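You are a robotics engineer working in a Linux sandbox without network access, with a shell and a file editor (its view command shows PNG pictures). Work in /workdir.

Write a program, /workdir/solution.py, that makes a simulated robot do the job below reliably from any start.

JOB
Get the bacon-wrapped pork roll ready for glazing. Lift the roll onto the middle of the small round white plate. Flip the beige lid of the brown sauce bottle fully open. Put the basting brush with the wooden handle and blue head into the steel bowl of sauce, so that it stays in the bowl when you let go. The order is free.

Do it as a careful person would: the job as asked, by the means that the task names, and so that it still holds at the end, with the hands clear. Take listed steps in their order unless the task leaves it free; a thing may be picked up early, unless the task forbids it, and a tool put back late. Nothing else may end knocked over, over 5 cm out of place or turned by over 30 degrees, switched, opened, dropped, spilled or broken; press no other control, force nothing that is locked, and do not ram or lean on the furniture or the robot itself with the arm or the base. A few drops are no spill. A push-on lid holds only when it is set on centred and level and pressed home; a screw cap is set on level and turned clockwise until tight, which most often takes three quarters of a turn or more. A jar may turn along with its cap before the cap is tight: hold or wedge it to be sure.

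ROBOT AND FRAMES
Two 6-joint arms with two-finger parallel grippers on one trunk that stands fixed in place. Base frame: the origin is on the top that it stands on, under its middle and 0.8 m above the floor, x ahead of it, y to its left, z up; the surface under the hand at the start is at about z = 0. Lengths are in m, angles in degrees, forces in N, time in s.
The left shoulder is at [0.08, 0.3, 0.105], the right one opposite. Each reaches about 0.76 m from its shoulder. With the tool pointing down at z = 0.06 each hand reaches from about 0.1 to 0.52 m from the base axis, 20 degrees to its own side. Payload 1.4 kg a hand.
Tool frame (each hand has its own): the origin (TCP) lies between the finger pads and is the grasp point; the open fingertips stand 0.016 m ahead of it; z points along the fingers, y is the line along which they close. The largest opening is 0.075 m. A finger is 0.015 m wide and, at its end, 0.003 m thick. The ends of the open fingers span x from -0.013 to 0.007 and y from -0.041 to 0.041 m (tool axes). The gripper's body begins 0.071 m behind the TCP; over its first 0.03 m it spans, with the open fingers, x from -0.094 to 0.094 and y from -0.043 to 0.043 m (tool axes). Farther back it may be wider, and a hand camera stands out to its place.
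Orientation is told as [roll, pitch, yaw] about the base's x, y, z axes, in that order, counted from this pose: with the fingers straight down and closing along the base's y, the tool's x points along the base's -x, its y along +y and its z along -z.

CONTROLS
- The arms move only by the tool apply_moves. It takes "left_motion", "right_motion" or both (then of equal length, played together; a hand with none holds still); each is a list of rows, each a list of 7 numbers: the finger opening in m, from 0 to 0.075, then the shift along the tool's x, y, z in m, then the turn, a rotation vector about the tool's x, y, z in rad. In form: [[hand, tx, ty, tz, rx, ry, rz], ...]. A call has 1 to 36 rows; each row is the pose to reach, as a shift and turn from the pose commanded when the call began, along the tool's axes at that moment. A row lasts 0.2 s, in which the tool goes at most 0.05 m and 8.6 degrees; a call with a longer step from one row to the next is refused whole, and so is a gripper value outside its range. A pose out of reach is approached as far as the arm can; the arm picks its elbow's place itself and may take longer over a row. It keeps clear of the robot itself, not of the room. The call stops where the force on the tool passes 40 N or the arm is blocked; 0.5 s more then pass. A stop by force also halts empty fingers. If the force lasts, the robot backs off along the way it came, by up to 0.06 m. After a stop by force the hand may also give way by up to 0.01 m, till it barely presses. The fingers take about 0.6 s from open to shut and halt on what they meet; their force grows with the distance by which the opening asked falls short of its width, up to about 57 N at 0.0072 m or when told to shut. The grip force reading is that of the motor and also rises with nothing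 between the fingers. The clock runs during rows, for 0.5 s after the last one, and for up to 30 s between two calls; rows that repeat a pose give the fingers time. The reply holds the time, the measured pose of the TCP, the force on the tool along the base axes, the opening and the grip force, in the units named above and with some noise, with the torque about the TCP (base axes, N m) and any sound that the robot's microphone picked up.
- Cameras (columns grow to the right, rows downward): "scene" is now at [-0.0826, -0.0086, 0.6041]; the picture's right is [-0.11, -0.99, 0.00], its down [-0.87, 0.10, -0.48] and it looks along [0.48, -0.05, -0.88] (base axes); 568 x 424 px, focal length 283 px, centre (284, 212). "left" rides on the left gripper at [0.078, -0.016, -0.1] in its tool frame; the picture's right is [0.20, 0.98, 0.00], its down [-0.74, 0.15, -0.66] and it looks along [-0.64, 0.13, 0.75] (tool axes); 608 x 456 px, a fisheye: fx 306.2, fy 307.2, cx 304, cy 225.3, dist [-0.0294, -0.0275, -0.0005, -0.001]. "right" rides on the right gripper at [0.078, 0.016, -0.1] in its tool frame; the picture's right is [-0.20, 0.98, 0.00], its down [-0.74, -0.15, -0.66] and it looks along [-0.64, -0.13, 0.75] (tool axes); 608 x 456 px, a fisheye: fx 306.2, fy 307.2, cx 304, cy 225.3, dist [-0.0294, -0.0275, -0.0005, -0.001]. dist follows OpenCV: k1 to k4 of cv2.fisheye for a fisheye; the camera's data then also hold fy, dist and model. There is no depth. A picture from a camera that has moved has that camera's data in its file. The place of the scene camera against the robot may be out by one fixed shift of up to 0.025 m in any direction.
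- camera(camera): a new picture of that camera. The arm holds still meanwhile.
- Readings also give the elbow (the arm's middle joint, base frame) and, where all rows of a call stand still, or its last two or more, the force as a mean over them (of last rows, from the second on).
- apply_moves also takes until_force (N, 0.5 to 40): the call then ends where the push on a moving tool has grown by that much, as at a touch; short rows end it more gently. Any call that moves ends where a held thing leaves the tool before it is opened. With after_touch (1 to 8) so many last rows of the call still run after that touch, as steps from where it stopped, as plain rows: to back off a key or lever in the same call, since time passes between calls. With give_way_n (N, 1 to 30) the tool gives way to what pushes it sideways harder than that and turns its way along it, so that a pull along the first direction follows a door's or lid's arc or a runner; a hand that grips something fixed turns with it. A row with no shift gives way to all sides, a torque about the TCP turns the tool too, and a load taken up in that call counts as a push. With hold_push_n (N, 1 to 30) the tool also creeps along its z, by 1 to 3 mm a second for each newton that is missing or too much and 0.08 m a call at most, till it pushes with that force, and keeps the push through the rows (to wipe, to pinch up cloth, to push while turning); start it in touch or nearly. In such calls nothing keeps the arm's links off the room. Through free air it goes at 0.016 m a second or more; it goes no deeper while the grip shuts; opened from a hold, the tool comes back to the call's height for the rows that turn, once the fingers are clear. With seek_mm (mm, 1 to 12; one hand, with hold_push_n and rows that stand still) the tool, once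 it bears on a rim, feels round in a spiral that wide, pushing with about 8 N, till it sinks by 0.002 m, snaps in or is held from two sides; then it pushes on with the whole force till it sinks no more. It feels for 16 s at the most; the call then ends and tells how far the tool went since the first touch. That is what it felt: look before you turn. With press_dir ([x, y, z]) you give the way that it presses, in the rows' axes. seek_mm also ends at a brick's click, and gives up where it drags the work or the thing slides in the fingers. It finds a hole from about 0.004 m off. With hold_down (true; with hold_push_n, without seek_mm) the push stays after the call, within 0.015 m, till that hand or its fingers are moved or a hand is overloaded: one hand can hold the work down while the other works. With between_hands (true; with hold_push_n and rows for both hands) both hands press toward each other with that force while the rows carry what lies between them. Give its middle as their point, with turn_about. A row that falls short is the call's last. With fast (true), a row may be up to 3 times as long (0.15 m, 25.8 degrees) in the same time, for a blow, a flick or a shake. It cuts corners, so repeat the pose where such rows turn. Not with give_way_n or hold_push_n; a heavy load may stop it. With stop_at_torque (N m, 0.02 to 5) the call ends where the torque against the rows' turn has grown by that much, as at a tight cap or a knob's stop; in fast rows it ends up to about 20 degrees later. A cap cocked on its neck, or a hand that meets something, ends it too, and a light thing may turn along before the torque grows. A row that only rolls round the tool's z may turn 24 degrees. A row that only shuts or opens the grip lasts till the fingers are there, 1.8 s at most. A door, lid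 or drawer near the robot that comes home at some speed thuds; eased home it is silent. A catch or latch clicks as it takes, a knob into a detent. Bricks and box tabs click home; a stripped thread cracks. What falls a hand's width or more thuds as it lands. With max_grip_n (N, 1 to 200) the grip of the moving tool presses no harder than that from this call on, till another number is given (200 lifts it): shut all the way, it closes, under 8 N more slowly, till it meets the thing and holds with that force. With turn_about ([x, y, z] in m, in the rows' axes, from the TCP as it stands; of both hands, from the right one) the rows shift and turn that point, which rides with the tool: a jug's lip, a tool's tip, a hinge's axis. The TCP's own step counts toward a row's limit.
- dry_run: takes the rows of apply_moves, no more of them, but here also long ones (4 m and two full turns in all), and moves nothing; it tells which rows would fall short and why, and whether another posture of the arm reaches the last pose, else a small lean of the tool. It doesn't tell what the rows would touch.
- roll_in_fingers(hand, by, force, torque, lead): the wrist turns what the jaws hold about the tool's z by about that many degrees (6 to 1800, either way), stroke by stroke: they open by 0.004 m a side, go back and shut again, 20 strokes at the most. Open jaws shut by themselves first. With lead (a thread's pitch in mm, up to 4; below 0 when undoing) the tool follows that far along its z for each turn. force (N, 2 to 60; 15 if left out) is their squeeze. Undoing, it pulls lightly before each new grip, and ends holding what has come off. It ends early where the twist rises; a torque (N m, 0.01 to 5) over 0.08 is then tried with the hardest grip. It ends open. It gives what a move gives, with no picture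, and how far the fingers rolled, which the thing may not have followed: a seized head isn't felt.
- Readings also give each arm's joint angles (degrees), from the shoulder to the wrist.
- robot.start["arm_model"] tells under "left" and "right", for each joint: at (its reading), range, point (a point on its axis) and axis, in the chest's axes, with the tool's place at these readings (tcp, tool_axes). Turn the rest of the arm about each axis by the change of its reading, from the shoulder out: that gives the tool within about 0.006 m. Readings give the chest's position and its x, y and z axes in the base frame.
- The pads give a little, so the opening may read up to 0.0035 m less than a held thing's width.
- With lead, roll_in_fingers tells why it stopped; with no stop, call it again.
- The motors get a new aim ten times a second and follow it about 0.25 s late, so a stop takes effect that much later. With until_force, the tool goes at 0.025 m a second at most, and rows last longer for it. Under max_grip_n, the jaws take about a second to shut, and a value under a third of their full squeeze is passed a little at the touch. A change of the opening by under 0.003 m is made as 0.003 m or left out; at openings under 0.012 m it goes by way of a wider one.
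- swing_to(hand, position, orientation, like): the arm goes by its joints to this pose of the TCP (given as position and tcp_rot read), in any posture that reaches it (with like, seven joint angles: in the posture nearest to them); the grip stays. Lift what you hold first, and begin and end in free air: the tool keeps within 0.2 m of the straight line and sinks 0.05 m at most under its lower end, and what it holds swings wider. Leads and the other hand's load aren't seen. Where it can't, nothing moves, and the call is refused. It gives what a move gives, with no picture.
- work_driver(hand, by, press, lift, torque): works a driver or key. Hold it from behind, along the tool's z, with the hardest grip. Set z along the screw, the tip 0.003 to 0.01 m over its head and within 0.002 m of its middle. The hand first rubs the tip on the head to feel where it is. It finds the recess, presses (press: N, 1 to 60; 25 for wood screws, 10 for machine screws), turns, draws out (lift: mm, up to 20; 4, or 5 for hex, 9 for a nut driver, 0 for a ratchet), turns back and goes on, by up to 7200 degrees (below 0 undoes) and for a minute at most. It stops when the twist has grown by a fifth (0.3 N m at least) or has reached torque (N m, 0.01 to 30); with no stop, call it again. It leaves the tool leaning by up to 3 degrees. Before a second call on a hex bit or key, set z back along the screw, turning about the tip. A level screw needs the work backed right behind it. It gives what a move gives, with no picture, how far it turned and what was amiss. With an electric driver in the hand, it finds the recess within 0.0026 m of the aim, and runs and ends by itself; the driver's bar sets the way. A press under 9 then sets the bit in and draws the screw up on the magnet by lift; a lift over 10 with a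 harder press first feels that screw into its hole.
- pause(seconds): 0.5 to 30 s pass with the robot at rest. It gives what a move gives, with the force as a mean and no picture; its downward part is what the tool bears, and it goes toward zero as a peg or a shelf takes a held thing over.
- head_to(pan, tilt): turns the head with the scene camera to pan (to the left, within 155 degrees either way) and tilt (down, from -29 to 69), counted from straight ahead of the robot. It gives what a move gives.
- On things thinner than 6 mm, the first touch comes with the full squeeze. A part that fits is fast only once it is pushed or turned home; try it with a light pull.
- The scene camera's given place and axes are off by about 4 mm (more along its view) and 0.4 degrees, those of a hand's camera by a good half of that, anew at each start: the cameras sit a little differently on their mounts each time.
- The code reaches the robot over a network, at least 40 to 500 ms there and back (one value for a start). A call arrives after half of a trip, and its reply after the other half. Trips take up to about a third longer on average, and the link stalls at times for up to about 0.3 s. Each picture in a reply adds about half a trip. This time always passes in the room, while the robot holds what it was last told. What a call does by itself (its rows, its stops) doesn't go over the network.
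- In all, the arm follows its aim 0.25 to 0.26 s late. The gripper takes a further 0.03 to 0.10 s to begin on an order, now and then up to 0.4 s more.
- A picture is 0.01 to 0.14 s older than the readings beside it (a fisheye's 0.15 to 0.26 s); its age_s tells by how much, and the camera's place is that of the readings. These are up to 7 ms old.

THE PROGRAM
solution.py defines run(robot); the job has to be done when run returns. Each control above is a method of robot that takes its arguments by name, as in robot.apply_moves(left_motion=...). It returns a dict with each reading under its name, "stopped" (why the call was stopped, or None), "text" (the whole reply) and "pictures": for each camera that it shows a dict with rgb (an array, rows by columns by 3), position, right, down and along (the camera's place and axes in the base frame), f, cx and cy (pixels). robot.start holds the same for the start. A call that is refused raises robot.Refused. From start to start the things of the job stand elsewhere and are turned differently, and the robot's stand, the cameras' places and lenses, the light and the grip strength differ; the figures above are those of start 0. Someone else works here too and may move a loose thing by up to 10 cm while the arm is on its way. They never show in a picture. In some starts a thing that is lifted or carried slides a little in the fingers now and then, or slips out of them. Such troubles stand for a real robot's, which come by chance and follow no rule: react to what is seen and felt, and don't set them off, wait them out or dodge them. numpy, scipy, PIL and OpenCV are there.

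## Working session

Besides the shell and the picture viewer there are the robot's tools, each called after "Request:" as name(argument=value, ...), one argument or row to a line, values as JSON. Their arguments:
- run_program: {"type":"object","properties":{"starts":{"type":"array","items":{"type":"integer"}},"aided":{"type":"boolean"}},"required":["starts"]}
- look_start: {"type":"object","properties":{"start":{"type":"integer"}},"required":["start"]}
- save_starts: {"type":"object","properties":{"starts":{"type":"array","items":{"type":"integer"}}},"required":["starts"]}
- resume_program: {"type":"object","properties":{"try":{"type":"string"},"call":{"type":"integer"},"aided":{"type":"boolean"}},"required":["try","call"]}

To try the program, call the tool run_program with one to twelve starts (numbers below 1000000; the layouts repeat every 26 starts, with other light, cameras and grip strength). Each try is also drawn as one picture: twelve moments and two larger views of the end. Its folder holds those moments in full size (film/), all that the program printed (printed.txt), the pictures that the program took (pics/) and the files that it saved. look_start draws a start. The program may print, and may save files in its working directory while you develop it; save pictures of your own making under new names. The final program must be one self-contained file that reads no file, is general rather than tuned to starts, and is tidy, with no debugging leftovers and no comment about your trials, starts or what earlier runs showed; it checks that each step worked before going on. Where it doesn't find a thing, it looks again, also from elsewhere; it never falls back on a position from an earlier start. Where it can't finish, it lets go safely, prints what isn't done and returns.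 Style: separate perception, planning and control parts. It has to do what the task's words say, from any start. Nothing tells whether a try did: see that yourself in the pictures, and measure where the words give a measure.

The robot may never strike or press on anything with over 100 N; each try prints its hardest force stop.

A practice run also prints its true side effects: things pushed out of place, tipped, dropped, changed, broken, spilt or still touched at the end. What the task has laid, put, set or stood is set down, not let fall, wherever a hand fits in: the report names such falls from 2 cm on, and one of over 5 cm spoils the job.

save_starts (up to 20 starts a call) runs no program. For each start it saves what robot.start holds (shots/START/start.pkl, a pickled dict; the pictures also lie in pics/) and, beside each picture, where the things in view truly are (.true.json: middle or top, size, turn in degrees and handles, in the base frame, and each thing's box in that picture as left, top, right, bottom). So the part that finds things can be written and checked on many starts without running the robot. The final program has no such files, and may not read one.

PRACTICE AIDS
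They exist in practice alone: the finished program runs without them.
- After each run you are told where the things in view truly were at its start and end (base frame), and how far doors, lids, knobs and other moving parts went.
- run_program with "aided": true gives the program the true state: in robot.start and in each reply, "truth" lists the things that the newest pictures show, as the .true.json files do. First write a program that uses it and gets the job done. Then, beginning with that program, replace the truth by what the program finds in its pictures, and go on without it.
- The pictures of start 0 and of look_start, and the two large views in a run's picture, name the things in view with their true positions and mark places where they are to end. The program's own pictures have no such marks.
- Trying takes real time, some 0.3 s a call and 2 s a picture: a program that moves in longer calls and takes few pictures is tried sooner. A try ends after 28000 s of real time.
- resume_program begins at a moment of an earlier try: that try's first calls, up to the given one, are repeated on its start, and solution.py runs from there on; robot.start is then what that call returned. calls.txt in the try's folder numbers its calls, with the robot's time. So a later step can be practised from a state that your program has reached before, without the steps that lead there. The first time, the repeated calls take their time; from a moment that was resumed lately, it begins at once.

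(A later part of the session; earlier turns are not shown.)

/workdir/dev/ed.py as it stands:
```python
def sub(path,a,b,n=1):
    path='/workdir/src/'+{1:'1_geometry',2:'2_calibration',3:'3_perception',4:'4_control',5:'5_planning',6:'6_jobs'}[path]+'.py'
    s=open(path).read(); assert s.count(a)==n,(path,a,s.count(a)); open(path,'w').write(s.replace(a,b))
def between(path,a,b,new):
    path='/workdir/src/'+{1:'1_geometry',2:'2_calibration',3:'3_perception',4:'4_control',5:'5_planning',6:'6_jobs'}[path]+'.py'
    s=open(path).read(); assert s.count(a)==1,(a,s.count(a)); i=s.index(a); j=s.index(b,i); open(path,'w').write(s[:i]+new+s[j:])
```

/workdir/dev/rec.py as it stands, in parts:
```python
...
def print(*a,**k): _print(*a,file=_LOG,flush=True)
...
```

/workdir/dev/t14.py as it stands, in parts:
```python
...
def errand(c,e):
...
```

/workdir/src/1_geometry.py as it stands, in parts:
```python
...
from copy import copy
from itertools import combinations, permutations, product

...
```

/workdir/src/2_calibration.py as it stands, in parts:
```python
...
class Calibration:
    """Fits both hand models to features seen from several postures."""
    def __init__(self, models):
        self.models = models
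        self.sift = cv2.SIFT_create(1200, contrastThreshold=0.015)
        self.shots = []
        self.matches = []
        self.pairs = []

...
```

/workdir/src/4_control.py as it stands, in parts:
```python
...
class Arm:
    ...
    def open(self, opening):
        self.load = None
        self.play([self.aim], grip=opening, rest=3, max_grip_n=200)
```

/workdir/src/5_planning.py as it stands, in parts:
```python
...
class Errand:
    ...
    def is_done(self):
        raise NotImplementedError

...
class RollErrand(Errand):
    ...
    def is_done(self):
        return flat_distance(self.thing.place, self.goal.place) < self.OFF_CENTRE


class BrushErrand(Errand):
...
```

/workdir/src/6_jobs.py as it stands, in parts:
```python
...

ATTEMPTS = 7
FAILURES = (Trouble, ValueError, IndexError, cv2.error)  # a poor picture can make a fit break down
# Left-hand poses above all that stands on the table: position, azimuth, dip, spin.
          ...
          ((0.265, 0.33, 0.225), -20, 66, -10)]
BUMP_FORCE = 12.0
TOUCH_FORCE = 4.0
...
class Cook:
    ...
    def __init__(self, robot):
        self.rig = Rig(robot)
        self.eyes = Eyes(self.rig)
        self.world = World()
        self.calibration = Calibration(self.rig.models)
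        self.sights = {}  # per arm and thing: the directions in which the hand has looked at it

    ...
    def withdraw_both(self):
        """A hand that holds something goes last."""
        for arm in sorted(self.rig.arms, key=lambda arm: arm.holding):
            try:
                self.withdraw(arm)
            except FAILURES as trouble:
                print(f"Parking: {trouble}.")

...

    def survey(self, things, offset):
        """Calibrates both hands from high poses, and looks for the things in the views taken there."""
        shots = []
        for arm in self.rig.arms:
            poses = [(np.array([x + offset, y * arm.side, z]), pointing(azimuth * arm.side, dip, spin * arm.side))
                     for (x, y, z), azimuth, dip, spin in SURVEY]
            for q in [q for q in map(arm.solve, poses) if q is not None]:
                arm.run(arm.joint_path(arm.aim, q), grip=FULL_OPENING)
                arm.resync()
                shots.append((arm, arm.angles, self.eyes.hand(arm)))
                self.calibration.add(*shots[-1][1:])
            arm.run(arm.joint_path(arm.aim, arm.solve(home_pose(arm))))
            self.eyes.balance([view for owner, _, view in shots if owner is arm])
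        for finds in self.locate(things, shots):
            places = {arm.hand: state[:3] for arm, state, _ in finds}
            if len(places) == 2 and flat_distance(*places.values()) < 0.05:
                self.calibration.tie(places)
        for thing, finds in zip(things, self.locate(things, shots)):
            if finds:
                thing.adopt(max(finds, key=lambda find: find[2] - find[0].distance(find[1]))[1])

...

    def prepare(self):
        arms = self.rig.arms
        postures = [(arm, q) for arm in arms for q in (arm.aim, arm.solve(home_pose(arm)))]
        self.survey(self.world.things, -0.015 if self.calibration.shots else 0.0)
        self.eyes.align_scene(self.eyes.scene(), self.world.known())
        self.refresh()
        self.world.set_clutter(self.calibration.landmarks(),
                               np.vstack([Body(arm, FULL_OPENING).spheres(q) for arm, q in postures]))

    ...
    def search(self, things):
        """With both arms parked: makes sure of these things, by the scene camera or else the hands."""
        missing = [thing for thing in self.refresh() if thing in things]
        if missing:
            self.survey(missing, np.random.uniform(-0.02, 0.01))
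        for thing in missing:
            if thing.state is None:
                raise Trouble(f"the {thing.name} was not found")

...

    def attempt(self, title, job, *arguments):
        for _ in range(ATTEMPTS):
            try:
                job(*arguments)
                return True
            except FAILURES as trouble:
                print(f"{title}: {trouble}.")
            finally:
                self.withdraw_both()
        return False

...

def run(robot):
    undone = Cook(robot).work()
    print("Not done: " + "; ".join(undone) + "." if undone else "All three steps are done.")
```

```bash
cd /workdir; cat src/5_planning.py
```

```text
# ---------------------------------------------------------------------------
# Planning: clearances, routes, viewpoints, grasps and the work on the lid
# ---------------------------------------------------------------------------

LEAST_GAP, AMPLE_GAP = 0.005, 0.035
LEAST_SLACK, AMPLE_SLACK = 3.0, 12.0
LOW_THINGS = 0.02  # boards and trays up to this height do not show as clutter
CRUISE_HEIGHT, CARRY_HEIGHT = 0.1, 0.042
TRUNK = np.array([-0.02, 0.0, 0.8]), 0.06
# The robot keeps the rail of the fingers (tool frame) this far from its arm's foot (from the first joint).
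RAIL = beads([-0.025, -0.03, -0.055], [-0.025, 0.03, -0.055], 0.0, 3)
FOOT = beads([-0.012, -0.06, -0.009], [-0.012, 0.06, -0.009], 0.098, 7)


def finger_points(opening):
    return np.array([[x, side * (opening / 2 + y), z, 0.0] for z, back, front, thick in FINGER_SECTIONS
                     for x in np.linspace(back, front, 2 + int((front - back) / 0.018))
                     for y in (0, thick) for side in (-1, 1)])


def hand_spheres(camera):
    """Palm, motor and camera in the tool frame."""
    palm = [[x, y, -0.074, 0.012] for x in np.linspace(-0.085, -0.003, 6)
            for y in np.linspace(-0.036, 0.036, 5)]
    behind = np.asarray(camera) + [0.008, 0, -0.01]
    return np.vstack([palm, beads([-0.042, 0, -0.1], [-0.042, 0, -0.2], 0.031, 5),
                      beads([0, behind[1], -0.122], behind, 0.007, 5), [[*behind, 0.019]]])


def home_pose(arm):
    return np.array([0.27, 0.32 * arm.side, 0.26]), pointing(0, 55)


class Body:
    """One arm's shape: `ends` (fingers and load), `hand` and `links`, as spheres."""

    def __init__(self, arm, opening, load=None):
        self.arm = arm
        self.tool_ends = finger_points(opening)
        if load is not None:
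            self.tool_ends = np.vstack([self.tool_ends, placed(load.thing.SHAPE, load.pose)])
        self.tool_hand = hand_spheres(arm.model.told_mount[0])

    def parts(self, q):
        p, rot, points, axes = self.arm.chain.links(q + self.arm.model.offsets)
        wrist = unit(points[4] - points[5] - axes[5] * (axes[5] @ (points[4] - points[5])))
        links = np.vstack([beads(at_height(points[0], 0.03), points[1], 0.05, 3),
                           beads(points[1], points[2], 0.042, 7), beads(points[2], points[3], 0.045, 7),
                           beads(points[4], points[4] + 0.03 * wrist, 0.042, 2)])
        return placed(self.tool_ends, (p, rot)), placed(self.tool_hand, (p, rot)), links

    def spheres(self, q):
        return np.vstack(self.parts(q))


class Space:
    """The room that one arm has with that opening and load; `alone` takes the other arm as parked."""

    def __init__(self, world, arm, opening, load=None, alone=False):
        self.world = world
        self.arm = arm
        self.body = Body(arm, opening, load)
        self.foot = placed(FOOT, (arm.chain.points[0], np.eye(3)))
        self.things = [thing for thing in world.known() if load is None or thing is not load.thing]
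        other = arm.rig.other(arm)
        posture = other.solve(home_pose(other)) if alone else other.aim
        self.other = Body(other, other.opening).spheres(posture)

    def measure(self, q, touch=()):
        """The arm's least distance from all but what its ends may `touch`, and its hand's lowest height."""
        ends, hand, links = self.body.parts(q)
        rest = np.vstack([hand, links[3:]])
        whole = np.vstack([ends, rest])
        tool = whole[:len(ends) + len(hand)]
        clutter = self.world.clutter
        # Clutter reaches farther than its points, and the arm is slimmer than its spheres:
        # a pose that is clear only by the narrower measure is just acceptable.
        barely = LEAST_GAP + 0.001
        own = min(sphere_gap(tool, links[:7]), sphere_gap(placed(RAIL, self.arm.model.tool_pose(q)), self.foot))
        gaps = [max(column_gap(tool, clutter * [1, 1, 1.5], 0.03), min(column_gap(tool, clutter, 0.005), barely)),
                max(own, min(own + 0.008, barely)), sphere_gap(whole, self.other),
                (hand[:, 2] - hand[:, 3]).min() - LOW_THINGS, column_gap(tool, *TRUNK)]
        gaps += [thing.gap(rest if thing in touch else whole) for thing in self.things]
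        return min(gaps), (tool[:, 2] - tool[:, 3]).min()

    def rate(self, poses, touch=()):
        """From 0 to 2 for room and reach at these poses; minus infinity where one is impossible."""
        path = self.arm.solve_all(poses, slack=LEAST_SLACK)
        if path is None:
            return -np.inf
        gap = min(self.measure(q, touch)[0] for q in path)
        if gap < LEAST_GAP:
            return -np.inf
        return min(gap / AMPLE_GAP, 1) + min(min(map(self.arm.chain.slack, path)) / AMPLE_SLACK, 1)

    def _vias(self, start, goal):
        middle = straight(start, goal, np.linalg.norm(goal[0] - start[0]) / 1.9 + 1e-6, 360)[0]
        poses = [home_pose(self.arm)]
        for pose in (start, goal, middle):
            poses += [moved(pose, 0.05 * UP), moved(pose, 0.12 * UP), backed(pose, 0.06)]
            poses += [(at_height(pose[0], 0.27), pointing(self.arm.azimuth(pose[0]), 45))]
        poses += [moved(middle, 0.07 * level(direction)) for direction in range(0, 360, 90)]
        return [q for q in map(self.arm.solve, poses) if q is not None]

    def _leg(self, start, end, pace):
        tool_pose = self.arm.model.tool_pose
        return (self.arm.solve_all(straight(tool_pose(start), tool_pose(end), *pace), start, slack=0.0)
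                or self.arm.joint_path(start, end, pace))

    def _search(self, nodes, ramp, height):
        """The shortest clear chain of legs from the first node to the second, or None."""
        tool_pose = self.arm.model.tool_pose
        places = np.array([tool_pose(q)[0] for q in nodes])
        lengths = cdist(places, places) + 0.001 * cdist(nodes, nodes, "chebyshev") + 0.02
        chains = [(0, *vias, 1) for count in range(3) for vias in permutations(range(2, len(nodes)), count)]
        at_ends = np.array([self.measure(q) for q in nodes[:2]])

        def clear(q):
            """Next to its ends a route may be as tight and as low as they are."""
            away = np.linalg.norm(places[:2] - tool_pose(q)[0], axis=1)
            needed = np.minimum((at_ends + ramp * away[:, None]).min(0), (0.015 + 0.05 * ramp, height))
            return np.all(self.measure(q) >= needed - 0.004)

        verdicts = {}
        for chain in sorted(chains, key=lambda chain: lengths[chain[:-1], chain[1:]].sum()):
            legs = list(zip(chain, chain[1:]))
            for a, b in legs:
                if (a, b) not in verdicts and all(verdicts.get(leg, True) for leg in legs):
                    verdicts[a, b] = clear(nodes[b]) and all(map(clear, self._leg(nodes[a], nodes[b], (0.025, 8))))
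            if all(verdicts.get(leg) for leg in legs):
                return [(nodes[a], nodes[b]) for a, b in legs]
        return None

    def route(self, goal, height, pace):
        """Motor angles to a pose: the shortest way that keeps its distance and its height."""
        arm = self.arm
        ends = [arm.aim, arm.solve(goal)]
        if ends[1] is None:
            raise Trouble(f"the {arm.hand} arm cannot reach where it is to go")
        vias = self._vias(arm.target, goal)
        for ramp, spread in ((0.25, 0), (0.08, 0), (0.0, 0), (0.0, 12), (0.0, 20), (0.0, 30), (0.0, 30)):
            if spread:
                strewn = [q + np.random.normal(0, spread, len(q)) for q in 16 * ends]
                vias = vias[:1] + [q for q in strewn if arm.chain.slack(q) > LEAST_SLACK]
            legs = self._search(ends + vias, ramp, height)
            if legs:
                return [q for start, end in legs for q in self._leg(start, end, pace) + [end]][:-1]
        raise Trouble(f"no free way was found for the {arm.hand} arm")

    def viewpoint(self, things, unlike=(), tried=()):
        """A pose from which the hand's camera sees the things, best not along the `unlike` directions."""
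        arm, aim = self.arm, things[0].place
        points = [thing.spheres()[:, :3] for thing in things]
        screens = np.vstack([self.other] + [thing.spheres() for thing in self.things if thing not in things])
        lens = copy(arm.model.lens)
        lens.usable = lens.usable & ~arm.model.gripper_mask(arm.opening)
        options = []
        for swing, dip, (back, out) in product(range(-100, 101, 20), (45, 60, 75, 90),
                                               ((0.1, 0), (0.14, 0), (0.2, 0), (0.14, 0.07))):
            pose = backed((aim + out * level(arm.azimuth(aim)), pointing(arm.azimuth(aim) + swing, dip)), back)
            score = self.rate([pose])
            if score == -np.inf:
                continue
            lens.position, lens.rot = compose(pose, arm.model.mount())
            blocks = np.vstack([screens, self.body.parts(arm.solve(pose))[2]])
            shown = min(np.mean(lens.sees(lens.pixels(each)) & ~hidden(lens.position, each, blocks))
                        for each in points)
            along = pose[1][:, 2]
            novelty = min((np.linalg.norm(along - other) for other in unlike), default=1)
            repeats = sum(np.linalg.norm(along - other) < 0.25 for other in tried)
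            options.append((score + 4 * min(shown, 0.9) + 1.5 * min(novelty, 0.5) - 2 * repeats
                            - 0.002 * abs(swing) - 0.008 * abs(dip - 65) - 40 * (back + out - 0.1) ** 2, pose))
        return best_of(options, f"the {arm.hand} hand has no view of the {things[0].name}")


def best_of(options, otherwise):
    """The choice with the highest score among pairs of score and choice."""
    score, choice = max(options, key=lambda option: option[0], default=(-np.inf, None))
    if score == -np.inf:
        raise OutOfReach(otherwise)
    return choice


def squared(pose):
    """A long thing's pose in the tool frame, once the jaws have turned its sides to face them."""
    place, axes = pose
    normal = unit(np.cross(axes[:, 0], [0, np.sign(axes[1, 1]), 0]))
    return place, np.column_stack([axes[:, 0], np.cross(normal, axes[:, 0]), normal])


Grasp = namedtuple("Grasp", "arm style pose opening")  # the tool's pose in the thing's frame


class Errand:
    """How one thing is taken up and set down at its goal."""

    HOVER = 0.07      # length of the straight approach
    LIFT = 0.03
    GRIP_FORCE = 0.0
    WIDTHS = ()       # finger openings that show a proper hold
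    TOUCH_DOWN = 0.0  # the last stretch of the approach, on which the fingers may meet the support
    OVERREACH = 0.0   # how far past the planned grip they feel for it

    def __init__(self, world, thing, goal):
        self.world, self.thing, self.goal = world, thing, goal
        self.failed = []
        self.released = False  # whether the hand has set it down at its goal

    def grasps(self):
        """Yields a style, the tool's pose in the thing's frame, the opening and a penalty."""
        raise NotImplementedError

    def stations(self, direction):
        """The thing's poses, headed that way: over the goal, nearly there, and pressed home."""
        raise NotImplementedError

    def is_done(self):
        raise NotImplementedError

    def detour(self, arms):
        """An errand that has to come first where no grasp leads to the goal, or None."""
        return None

    def approaches(self):
        """The directions in which the fingers are likely to come."""
        return [pointing(self.thing.state[3] + end, 75)[:, 2] for end in (0, 180)]

    def pick_poses(self, grasp):
        """Tool poses: hovering, gripping, lifted."""
        pose = compose(self.thing.pose(), grasp.pose)
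        return backed(pose, self.HOVER), pose, moved(pose, self.LIFT * UP)

    def drop_poses(self, arm, load, direction):
        """Tool poses: with the goal in view, the three stations, and drawn back."""
        over, near, home = (compose(pose, invert(load.pose)) for pose in self.stations(direction))
        camera = compose(over, arm.model.told_mount)[0]
        ray = over[1] @ [-0.3, 0.0, 0.95]
        spot = camera + ray * (self.goal.place[2] - camera[2]) / min(ray[2], -0.3)
        return moved(over, at_height(self.goal.place - spot, 0)), over, near, home, backed(near, 0.05)

    def _drops(self, arm, load, width, step):
        space = Space(self.world, arm, width + 0.02, load, alone=True)
        empty = Space(self.world, arm, width + 0.02, alone=True)
        empty.things = space.things
        for direction in range(0, 360, step):
            poses = self.drop_poses(arm, load, direction)
            score = space.rate(poses[:4], touch=(self.goal,))
            if score > -np.inf:
                yield min(score, empty.rate(poses[3:], touch=(self.world.plate,))), direction

    def plan_drop(self, arm):
        """The heading in which to set the held thing down."""
        now = heading(compose(arm.target, arm.load.pose)[1][:, 0])
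        return best_of([(score - 0.002 * abs(wrap(direction - now)), direction)
                        for score, direction in self._drops(arm, arm.load, arm.opening, 10)],
                       f"the {self.thing.name} cannot be brought to the {self.goal.name}")

    def _rate_pick(self, grasp):
        """The fingers had better miss the plate and the roll, but may graze them."""
        poses = self.pick_poses(grasp)
        fingers = placed(finger_points(grasp.opening), poses[1])
        grazed = [thing for thing in (self.world.plate, self.world.roll)
                  if thing is not self.thing and thing.state is not None]
        depth = sum(max(0.0, 0.01 - thing.gap(fingers)) for thing in grazed)
        space = Space(self.world, grasp.arm, grasp.opening, alone=True)
        return space.rate(poses, (self.thing, *grazed)) - 70 * depth

    def plan_grasp(self, arms):
        """The best grasp with which the goal is reached too; those that cannot win are not rated."""
        options, best = [], -np.inf
        for (style, pose, opening, penalty), arm in product(sorted(self.grasps(), key=lambda row: row[3]), arms):
            if 3.9 - penalty < best:
                break
            grasp = Grasp(arm, style, pose, opening)
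            score = self._rate_pick(grasp) - penalty - 0.3 * self.failed.count((arm, style))
            if score + 1.9 > best:
                drops = self._drops(arm, Load(self.thing, squared(invert(pose))), np.mean(self.WIDTHS), 20)
                score += max(drops, default=[-np.inf])[0]
                if score > best and arm.is_allowed(self.pick_poses(grasp)[:2]):
                    best = score
                    options.append((score, grasp))
        return best_of(options, f"no hand can take the {self.thing.name} to the {self.goal.name}")


class RollErrand(Errand):
    GRIP_FORCE = 6.0
    WIDTHS = (0.038, 0.064)
    OFF_CENTRE = 0.014

    def __init__(self, world):
        super().__init__(world, world.roll, world.plate)

    def grasps(self):
        for end, dip, lean in product((0, 180), (50, 58, 65, 75, 90, 105, 120), (0, -15, 15)):
            rot = turn([1, 0, 0], lean) @ pointing(end, dip)
            lowest = placed(finger_points(FULL_OPENING), (np.zeros(3), rot))[:, 2].min()
            rise = max(0.001, 0.006 - Roll.HEIGHT - lowest)
            yield (end, dip, lean), (rise * UP, rot), FULL_OPENING, 0.03 * abs(lean) + 0.004 * abs(dip - 70)

    def resting_place(self):
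        return self.goal.place + (Plate.FLOOR - Plate.HEIGHT + Roll.HEIGHT) * UP

    def stations(self, direction):
        return [(self.resting_place() + rise * UP, turn(UP, direction)) for rise in (0.045, 0.016, -0.008)]

    def is_done(self):
        return flat_distance(self.thing.place, self.goal.place) < self.OFF_CENTRE


class BrushErrand(Errand):
    HOVER = 0.075
    LIFT = 0.045
    GRIP_FORCE = 25.0
    WIDTHS = (0.007, 0.024)
    TOUCH_DOWN, OVERREACH = 0.014, 0.008
    GRIPS = (0.033, 0.057, 0.08)  # from its middle toward the handle's end, the best first

    def __init__(self, world, goal=None):
        super().__init__(world, world.brush, goal or world.bowl)

    def grasps(self):
        for end, dip, lean, along, opening in product((180, 0), (55, 70, 80, 90, 105, 120), (0, -14, 14, -28, 28),
                                                      self.GRIPS, (0.045, 0.03)):
            rot = turn([1, 0, 0], lean) @ pointing(end, dip)
            penalty = (0.006 * abs(dip - 80) + 0.1 * abs(lean) + 15 * abs(along - self.GRIPS[0])
                       + 20 * (0.045 - opening))
            yield (end, dip, lean, along), (np.array([-along, 0, 0]) - 0.005 * rot[:, 2], rot), opening, penalty

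    def stations(self, direction):
        """The head goes to the foot of the far wall: only from there does the brush not tip out."""
        poses = []
        for out, height, slope in ((0.022, 0.072, -8), (0.032, 0.013, -29), (0.041, 0.008, -29.5)):
            axes = Brush.axes([0, 0, 0, direction, slope])
            tip = self.goal.place + out * level(direction) + (height - Bowl.HEIGHT) * UP
            poses.append((tip - Brush.HALF_LENGTH * axes[:, 0], axes))
        return poses

    def is_done(self):
        tip, rim = self.thing.tip, self.goal.place
        return flat_distance(tip, rim) < Bowl.RADIUS and tip[2] < rim[2] - 0.025 and self.thing.state[4] < -18

    def detour(self, arms):
        """To a roomy place near by, away from the arms' feet."""
        others = [thing for thing in self.world.known() if thing is not self.thing]
        options = []
        for radius in (0.05, 0.08, 0.11):
            for place in circle(at_height(self.thing.place, 0), radius, 16):
                room = min(*(thing.gap(np.array([[*place, 0.07]])) for thing in others),
                           *(arm.distance(place) - 0.18 for arm in arms), place[0] - 0.16)
                options.append((min(room, 0.03) - 0.1 * (radius + flat_distance(place, self.goal.place)), place))
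        return BrushShift(self.world, Spot(max(options, key=lambda option: option[0])[1]))


class BrushShift(BrushErrand):
    """Takes the brush nearer to its head and lays it down where the handle can be gripped."""

    WIDTHS = (0.007, 0.028)
    GRIPS = (0.012, -0.008, -0.028)

    def stations(self, direction):
        return [(at_height(self.goal.place, z), turn(UP, direction)) for z in (0.055, 0.025, -0.006)]


class LidPlan:
    """One hand holds the bottle; the other lifts the tab with its shut fingers and turns the lid over."""

    FINGERTIP = np.array([0.001, 0.0, TIP_AHEAD])
    FULLY_OPEN = 150.0

    def __init__(self, bottle, holder, hold, opener, slant, dip):
        self.bottle, self.holder, self.opener = bottle, holder, opener
        self.hold = hold    # rotation of the holding hand
        self.slant = slant  # of the opening fingers, against the way from the tab to the hinge
        self.dip = dip
        self.reach = 0.008  # of the fingertips past the middle of the tab

    def hold_poses(self):
        """In front of the bottle, and round its body."""
        grip = backed((self.bottle.place - 0.061 * UP, self.hold), -0.003)
        return backed(grip, 0.057), grip

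    def _with_tip_at(self, point):
        rot = pointing(self.bottle.tab + 180 + self.slant, self.dip, -90 * np.sign(self.slant))
        return point - rot @ self.FINGERTIP, rot

    def under_tab(self):
        sine = np.sin(np.radians(self.slant))
        return self._with_tip_at(self.bottle.place + (0.0215 + 0.0042 * abs(sine)) * level(self.bottle.tab)
                                 + self.reach * sine * level(self.bottle.tab - 90)
                                 - (0.0045 + 0.012 * np.sin(np.radians(self.dip))) * UP)

    def before_tab(self):
        return moved(self.under_tab(), -0.035 * level(self.bottle.tab + 180 + self.slant))

    def watching(self):
        return moved(backed(self.under_tab(), 0.065), 0.04 * UP)

    def on_arc(self, angle, radius=0.037):
        hinge, axes = self.bottle.lid_pose(angle)
        return self._with_tip_at(hinge + radius * axes[:, 0] - 0.003 * np.sign(self.slant) * axes[:, 1])

    def sweep(self, start, end):
        """From outside under the raised lid, and round the hinge."""
        entry = float(np.clip(start - 16, 6, 110))
        return ([self.on_arc(entry, 0.057), self.on_arc(entry, 0.045)]
                + [self.on_arc(angle) for angle in np.linspace(entry + 18, end, 2 + int((end - entry) / 15))])

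    def unsweep(self):
        """Back from the open lid and out."""
        return [self.on_arc(110, 0.042), self.on_arc(90, 0.055), backed(self.on_arc(90, 0.055), 0.05)]

    def opener_poses(self):
        return [self.watching(), self.before_tab(), self.under_tab(), self.on_arc(30), self.on_arc(90),
                self.on_arc(self.FULLY_OPEN + 10), self.unsweep()[-1]]

    @classmethod
    def choose(cls, world, rig):
        bottle = world.bottle
        swept = np.vstack([bottle.lid_spheres(angle) for angle in (50, 100, cls.FULLY_OPEN)])
        options = []
        for holder in rig.arms:
            opener = rig.other(holder)
            holding, opening = Space(world, holder, FULL_OPENING, alone=True), Space(world, opener, 0, alone=True)
            holds, flips = [], []
            for swing, dip in product(range(-80, 81, 10), (5, 13)):
                plan = cls(bottle, holder, pointing(holder.azimuth(bottle.place) + swing, dip), opener, 0, 0)
                score = holding.rate(plan.hold_poses(), (bottle,)) - 0.02 * dip
                if score > -np.inf:
                    shape = np.vstack([holding.body.spheres(q) for q in holder.solve_all(plan.hold_poses())])
                    holds.append((score, plan.hold, shape))
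            for slant, sign, dip in product((45, 58, 70, 80, 90, 100), (-1, 1), (2, 14, 25)):
                plan = cls(bottle, holder, None, opener, sign * slant, dip)
                score = opening.rate(plan.opener_poses(), (bottle,)) - 0.02 * (abs(slant - 73) + dip)
                fingers = placed(finger_points(0), plan.on_arc(cls.FULLY_OPEN + 5))
                if score > -np.inf and column_gap(fingers, bottle.place, Bottle.CAP_RADIUS) > 0.001:
                    shape = np.vstack([opening.body.spheres(q) for q in opener.solve_all(plan.opener_poses())])
                    flips.append((score, plan, np.vstack([shape, swept])))
            for (hold_score, hold, shape), (score, plan, other) in product(holds, flips):
                gap = sphere_gap(shape, other)
                if gap > LEAST_GAP:
                    options.append((hold_score + score + min(gap / 0.025, 1),
                                    cls(bottle, holder, hold, opener, plan.slant, plan.dip)))
        return best_of(options, "the hands cannot get at the bottle's lid")
```

```bash
cd /workdir; cp -r src src_bak030; python - <<'E'
exec(open('dev/ed.py').read())
sub(1,"from itertools import combinations, permutations, product","from functools import partial\nfrom itertools import combinations, cycle, permutations, product")
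sub(6,"ATTEMPTS = 7\n","ROUNDS, ATTEMPTS = 3, 5\n")
sub(6,"""BUMP_FORCE = 12.0""","""SURVEY_SHIFTS = (0.0, -0.015, 0.008, -0.007)  # along x, so that no survey repeats the one before
BUMP_FORCE = 12.0""")
sub(6,"""        self.sights = {}""","""        self.survey_shifts = cycle(SURVEY_SHIFTS)
        self.sights = {}""")
sub(6,"def survey(self, things, offset):","def survey(self, things):")
sub(6,"""        shots = []
        for arm in self.rig.arms:
            poses = [(np.array([x + offset,""","""        shots, shift = [], next(self.survey_shifts)
        for arm in self.rig.arms:
            poses = [(np.array([x + shift,""")
sub(6,"""    def prepare(self):
""","""    def prepare(self):
        \"\"\"Calibrates all cameras, finds the things and notes what else stands on the table.\"\"\"
""")
sub(6,"self.survey(self.world.things, -0.015 if self.calibration.shots else 0.0)","self.survey(self.world.things)")
sub(6,"self.survey(missing, np.random.uniform(-0.02, 0.01))","self.survey(missing)")
between(6,"    def attempt(self, title, job, *arguments):","def run(robot):",'''    def attempt(self, title, job):
        for _ in range(ATTEMPTS):
            try:
                job()
                return True
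            except FAILURES as trouble:
                print(f"{title}: {trouble}.")
            finally:
                self.withdraw_both()
        return False

    def work(self):
        """Returns what is left undone. What fails in one round is tried again with a new calibration."""
        errands = {"Roll onto the plate": RollErrand(self.world), "Brush into the bowl": BrushErrand(self.world)}
        jobs = {title: partial(self.carry, errand) for title, errand in errands.items()}
        jobs["Lid open"] = self.open_lid
        undone = list(jobs)
        for _ in range(ROUNDS):
            if not undone or not self.attempt("Looking round", self.prepare):
                break
            undone = [title for title in undone if not self.attempt(title, jobs[title])]
            self.attempt("Last look", self.refresh)
            undone += [title for title, errand in errands.items() if title not in undone and not errand.is_done()]
            self.calibration = Calibration(self.rig.models)
        return undone


''')
E
cat mk.sh; ./mk.sh src/[1-6]_*.py dev/log.py; python -c "import solution" ; rm -f log.txt; python dev/t22.py 030 59; cat dev/sum.py
```

```text
#!/bin/sh
cd /workdir; cat "$@" > solution.py; python3 -m py_compile solution.py && echo built
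built
59 pairs 59 cross 19 0.47 pla(0.8)[-2,2,2] bow(0.4)[2,-8,-3] rol(0.9)[-2,2,0] bru(0.6)[-6,5,10] bot(0.8)[0,2,2]
   tied 0.3 0.45 pla(0.7)[-1,1,1] bow(0.4)[2,-9,-3] rol(0.9)[0,1,0] bru(0.5)[-5,6,10] bot(0.8)[0,2,2] bottle err [[-2.0, 5.0, -2.0], [-2.0, 3.0, -4.0]]
import sys,glob,re
for d in sorted(glob.glob(f'/workdir/runs/{sys.argv[1]}_start*'),key=lambda d:int(d.split('start')[1])):
    L=open(d+'/log.txt').read().split('\n')
    sup={}
    for l in L:
        m=re.match(r'\s+detect (\w+) v(\d+) (\w+) (\[.*?\]|None) ([\d.]+)',l)
        if m: sup.setdefault(m[1],[]).append((float(m[5]),m[2]+m[3][0]))
    g=lambda k:[l.split(k)[1].strip() for l in L if l.startswith('   '+k)]
    snaps=sum('press<snap' in l for l in L)
    ch=[re.search(r'change \[(.*?)\] ([\d.]+)',l) for l in L if l.startswith('   load')]
    mx=max(max(abs(float(x)) for x in c[1].split()) for c in ch) if ch else 0; ma=max(float(c[2]) for c in ch) if ch else 0
    print(d.split('start')[1],' '.join(f'{k[:3]}{min(v)[0]}@{min(v)[1]}' for k,v in sup.items()),'cal',[x.split()[:2] for x in g('solve')],'tab',[x.split()[1] for x in g('find_tab')],'lid',[x.split()[1] for x in g('find_lid')],'snap',snaps-1,'hold',g('hold_bottle'),'slide',mx,ma,'ver',[x.split()[1] for x in g('verify')])
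    for l in L:
        if l.startswith('TROUBLE'): print('     ',l[:150])
```

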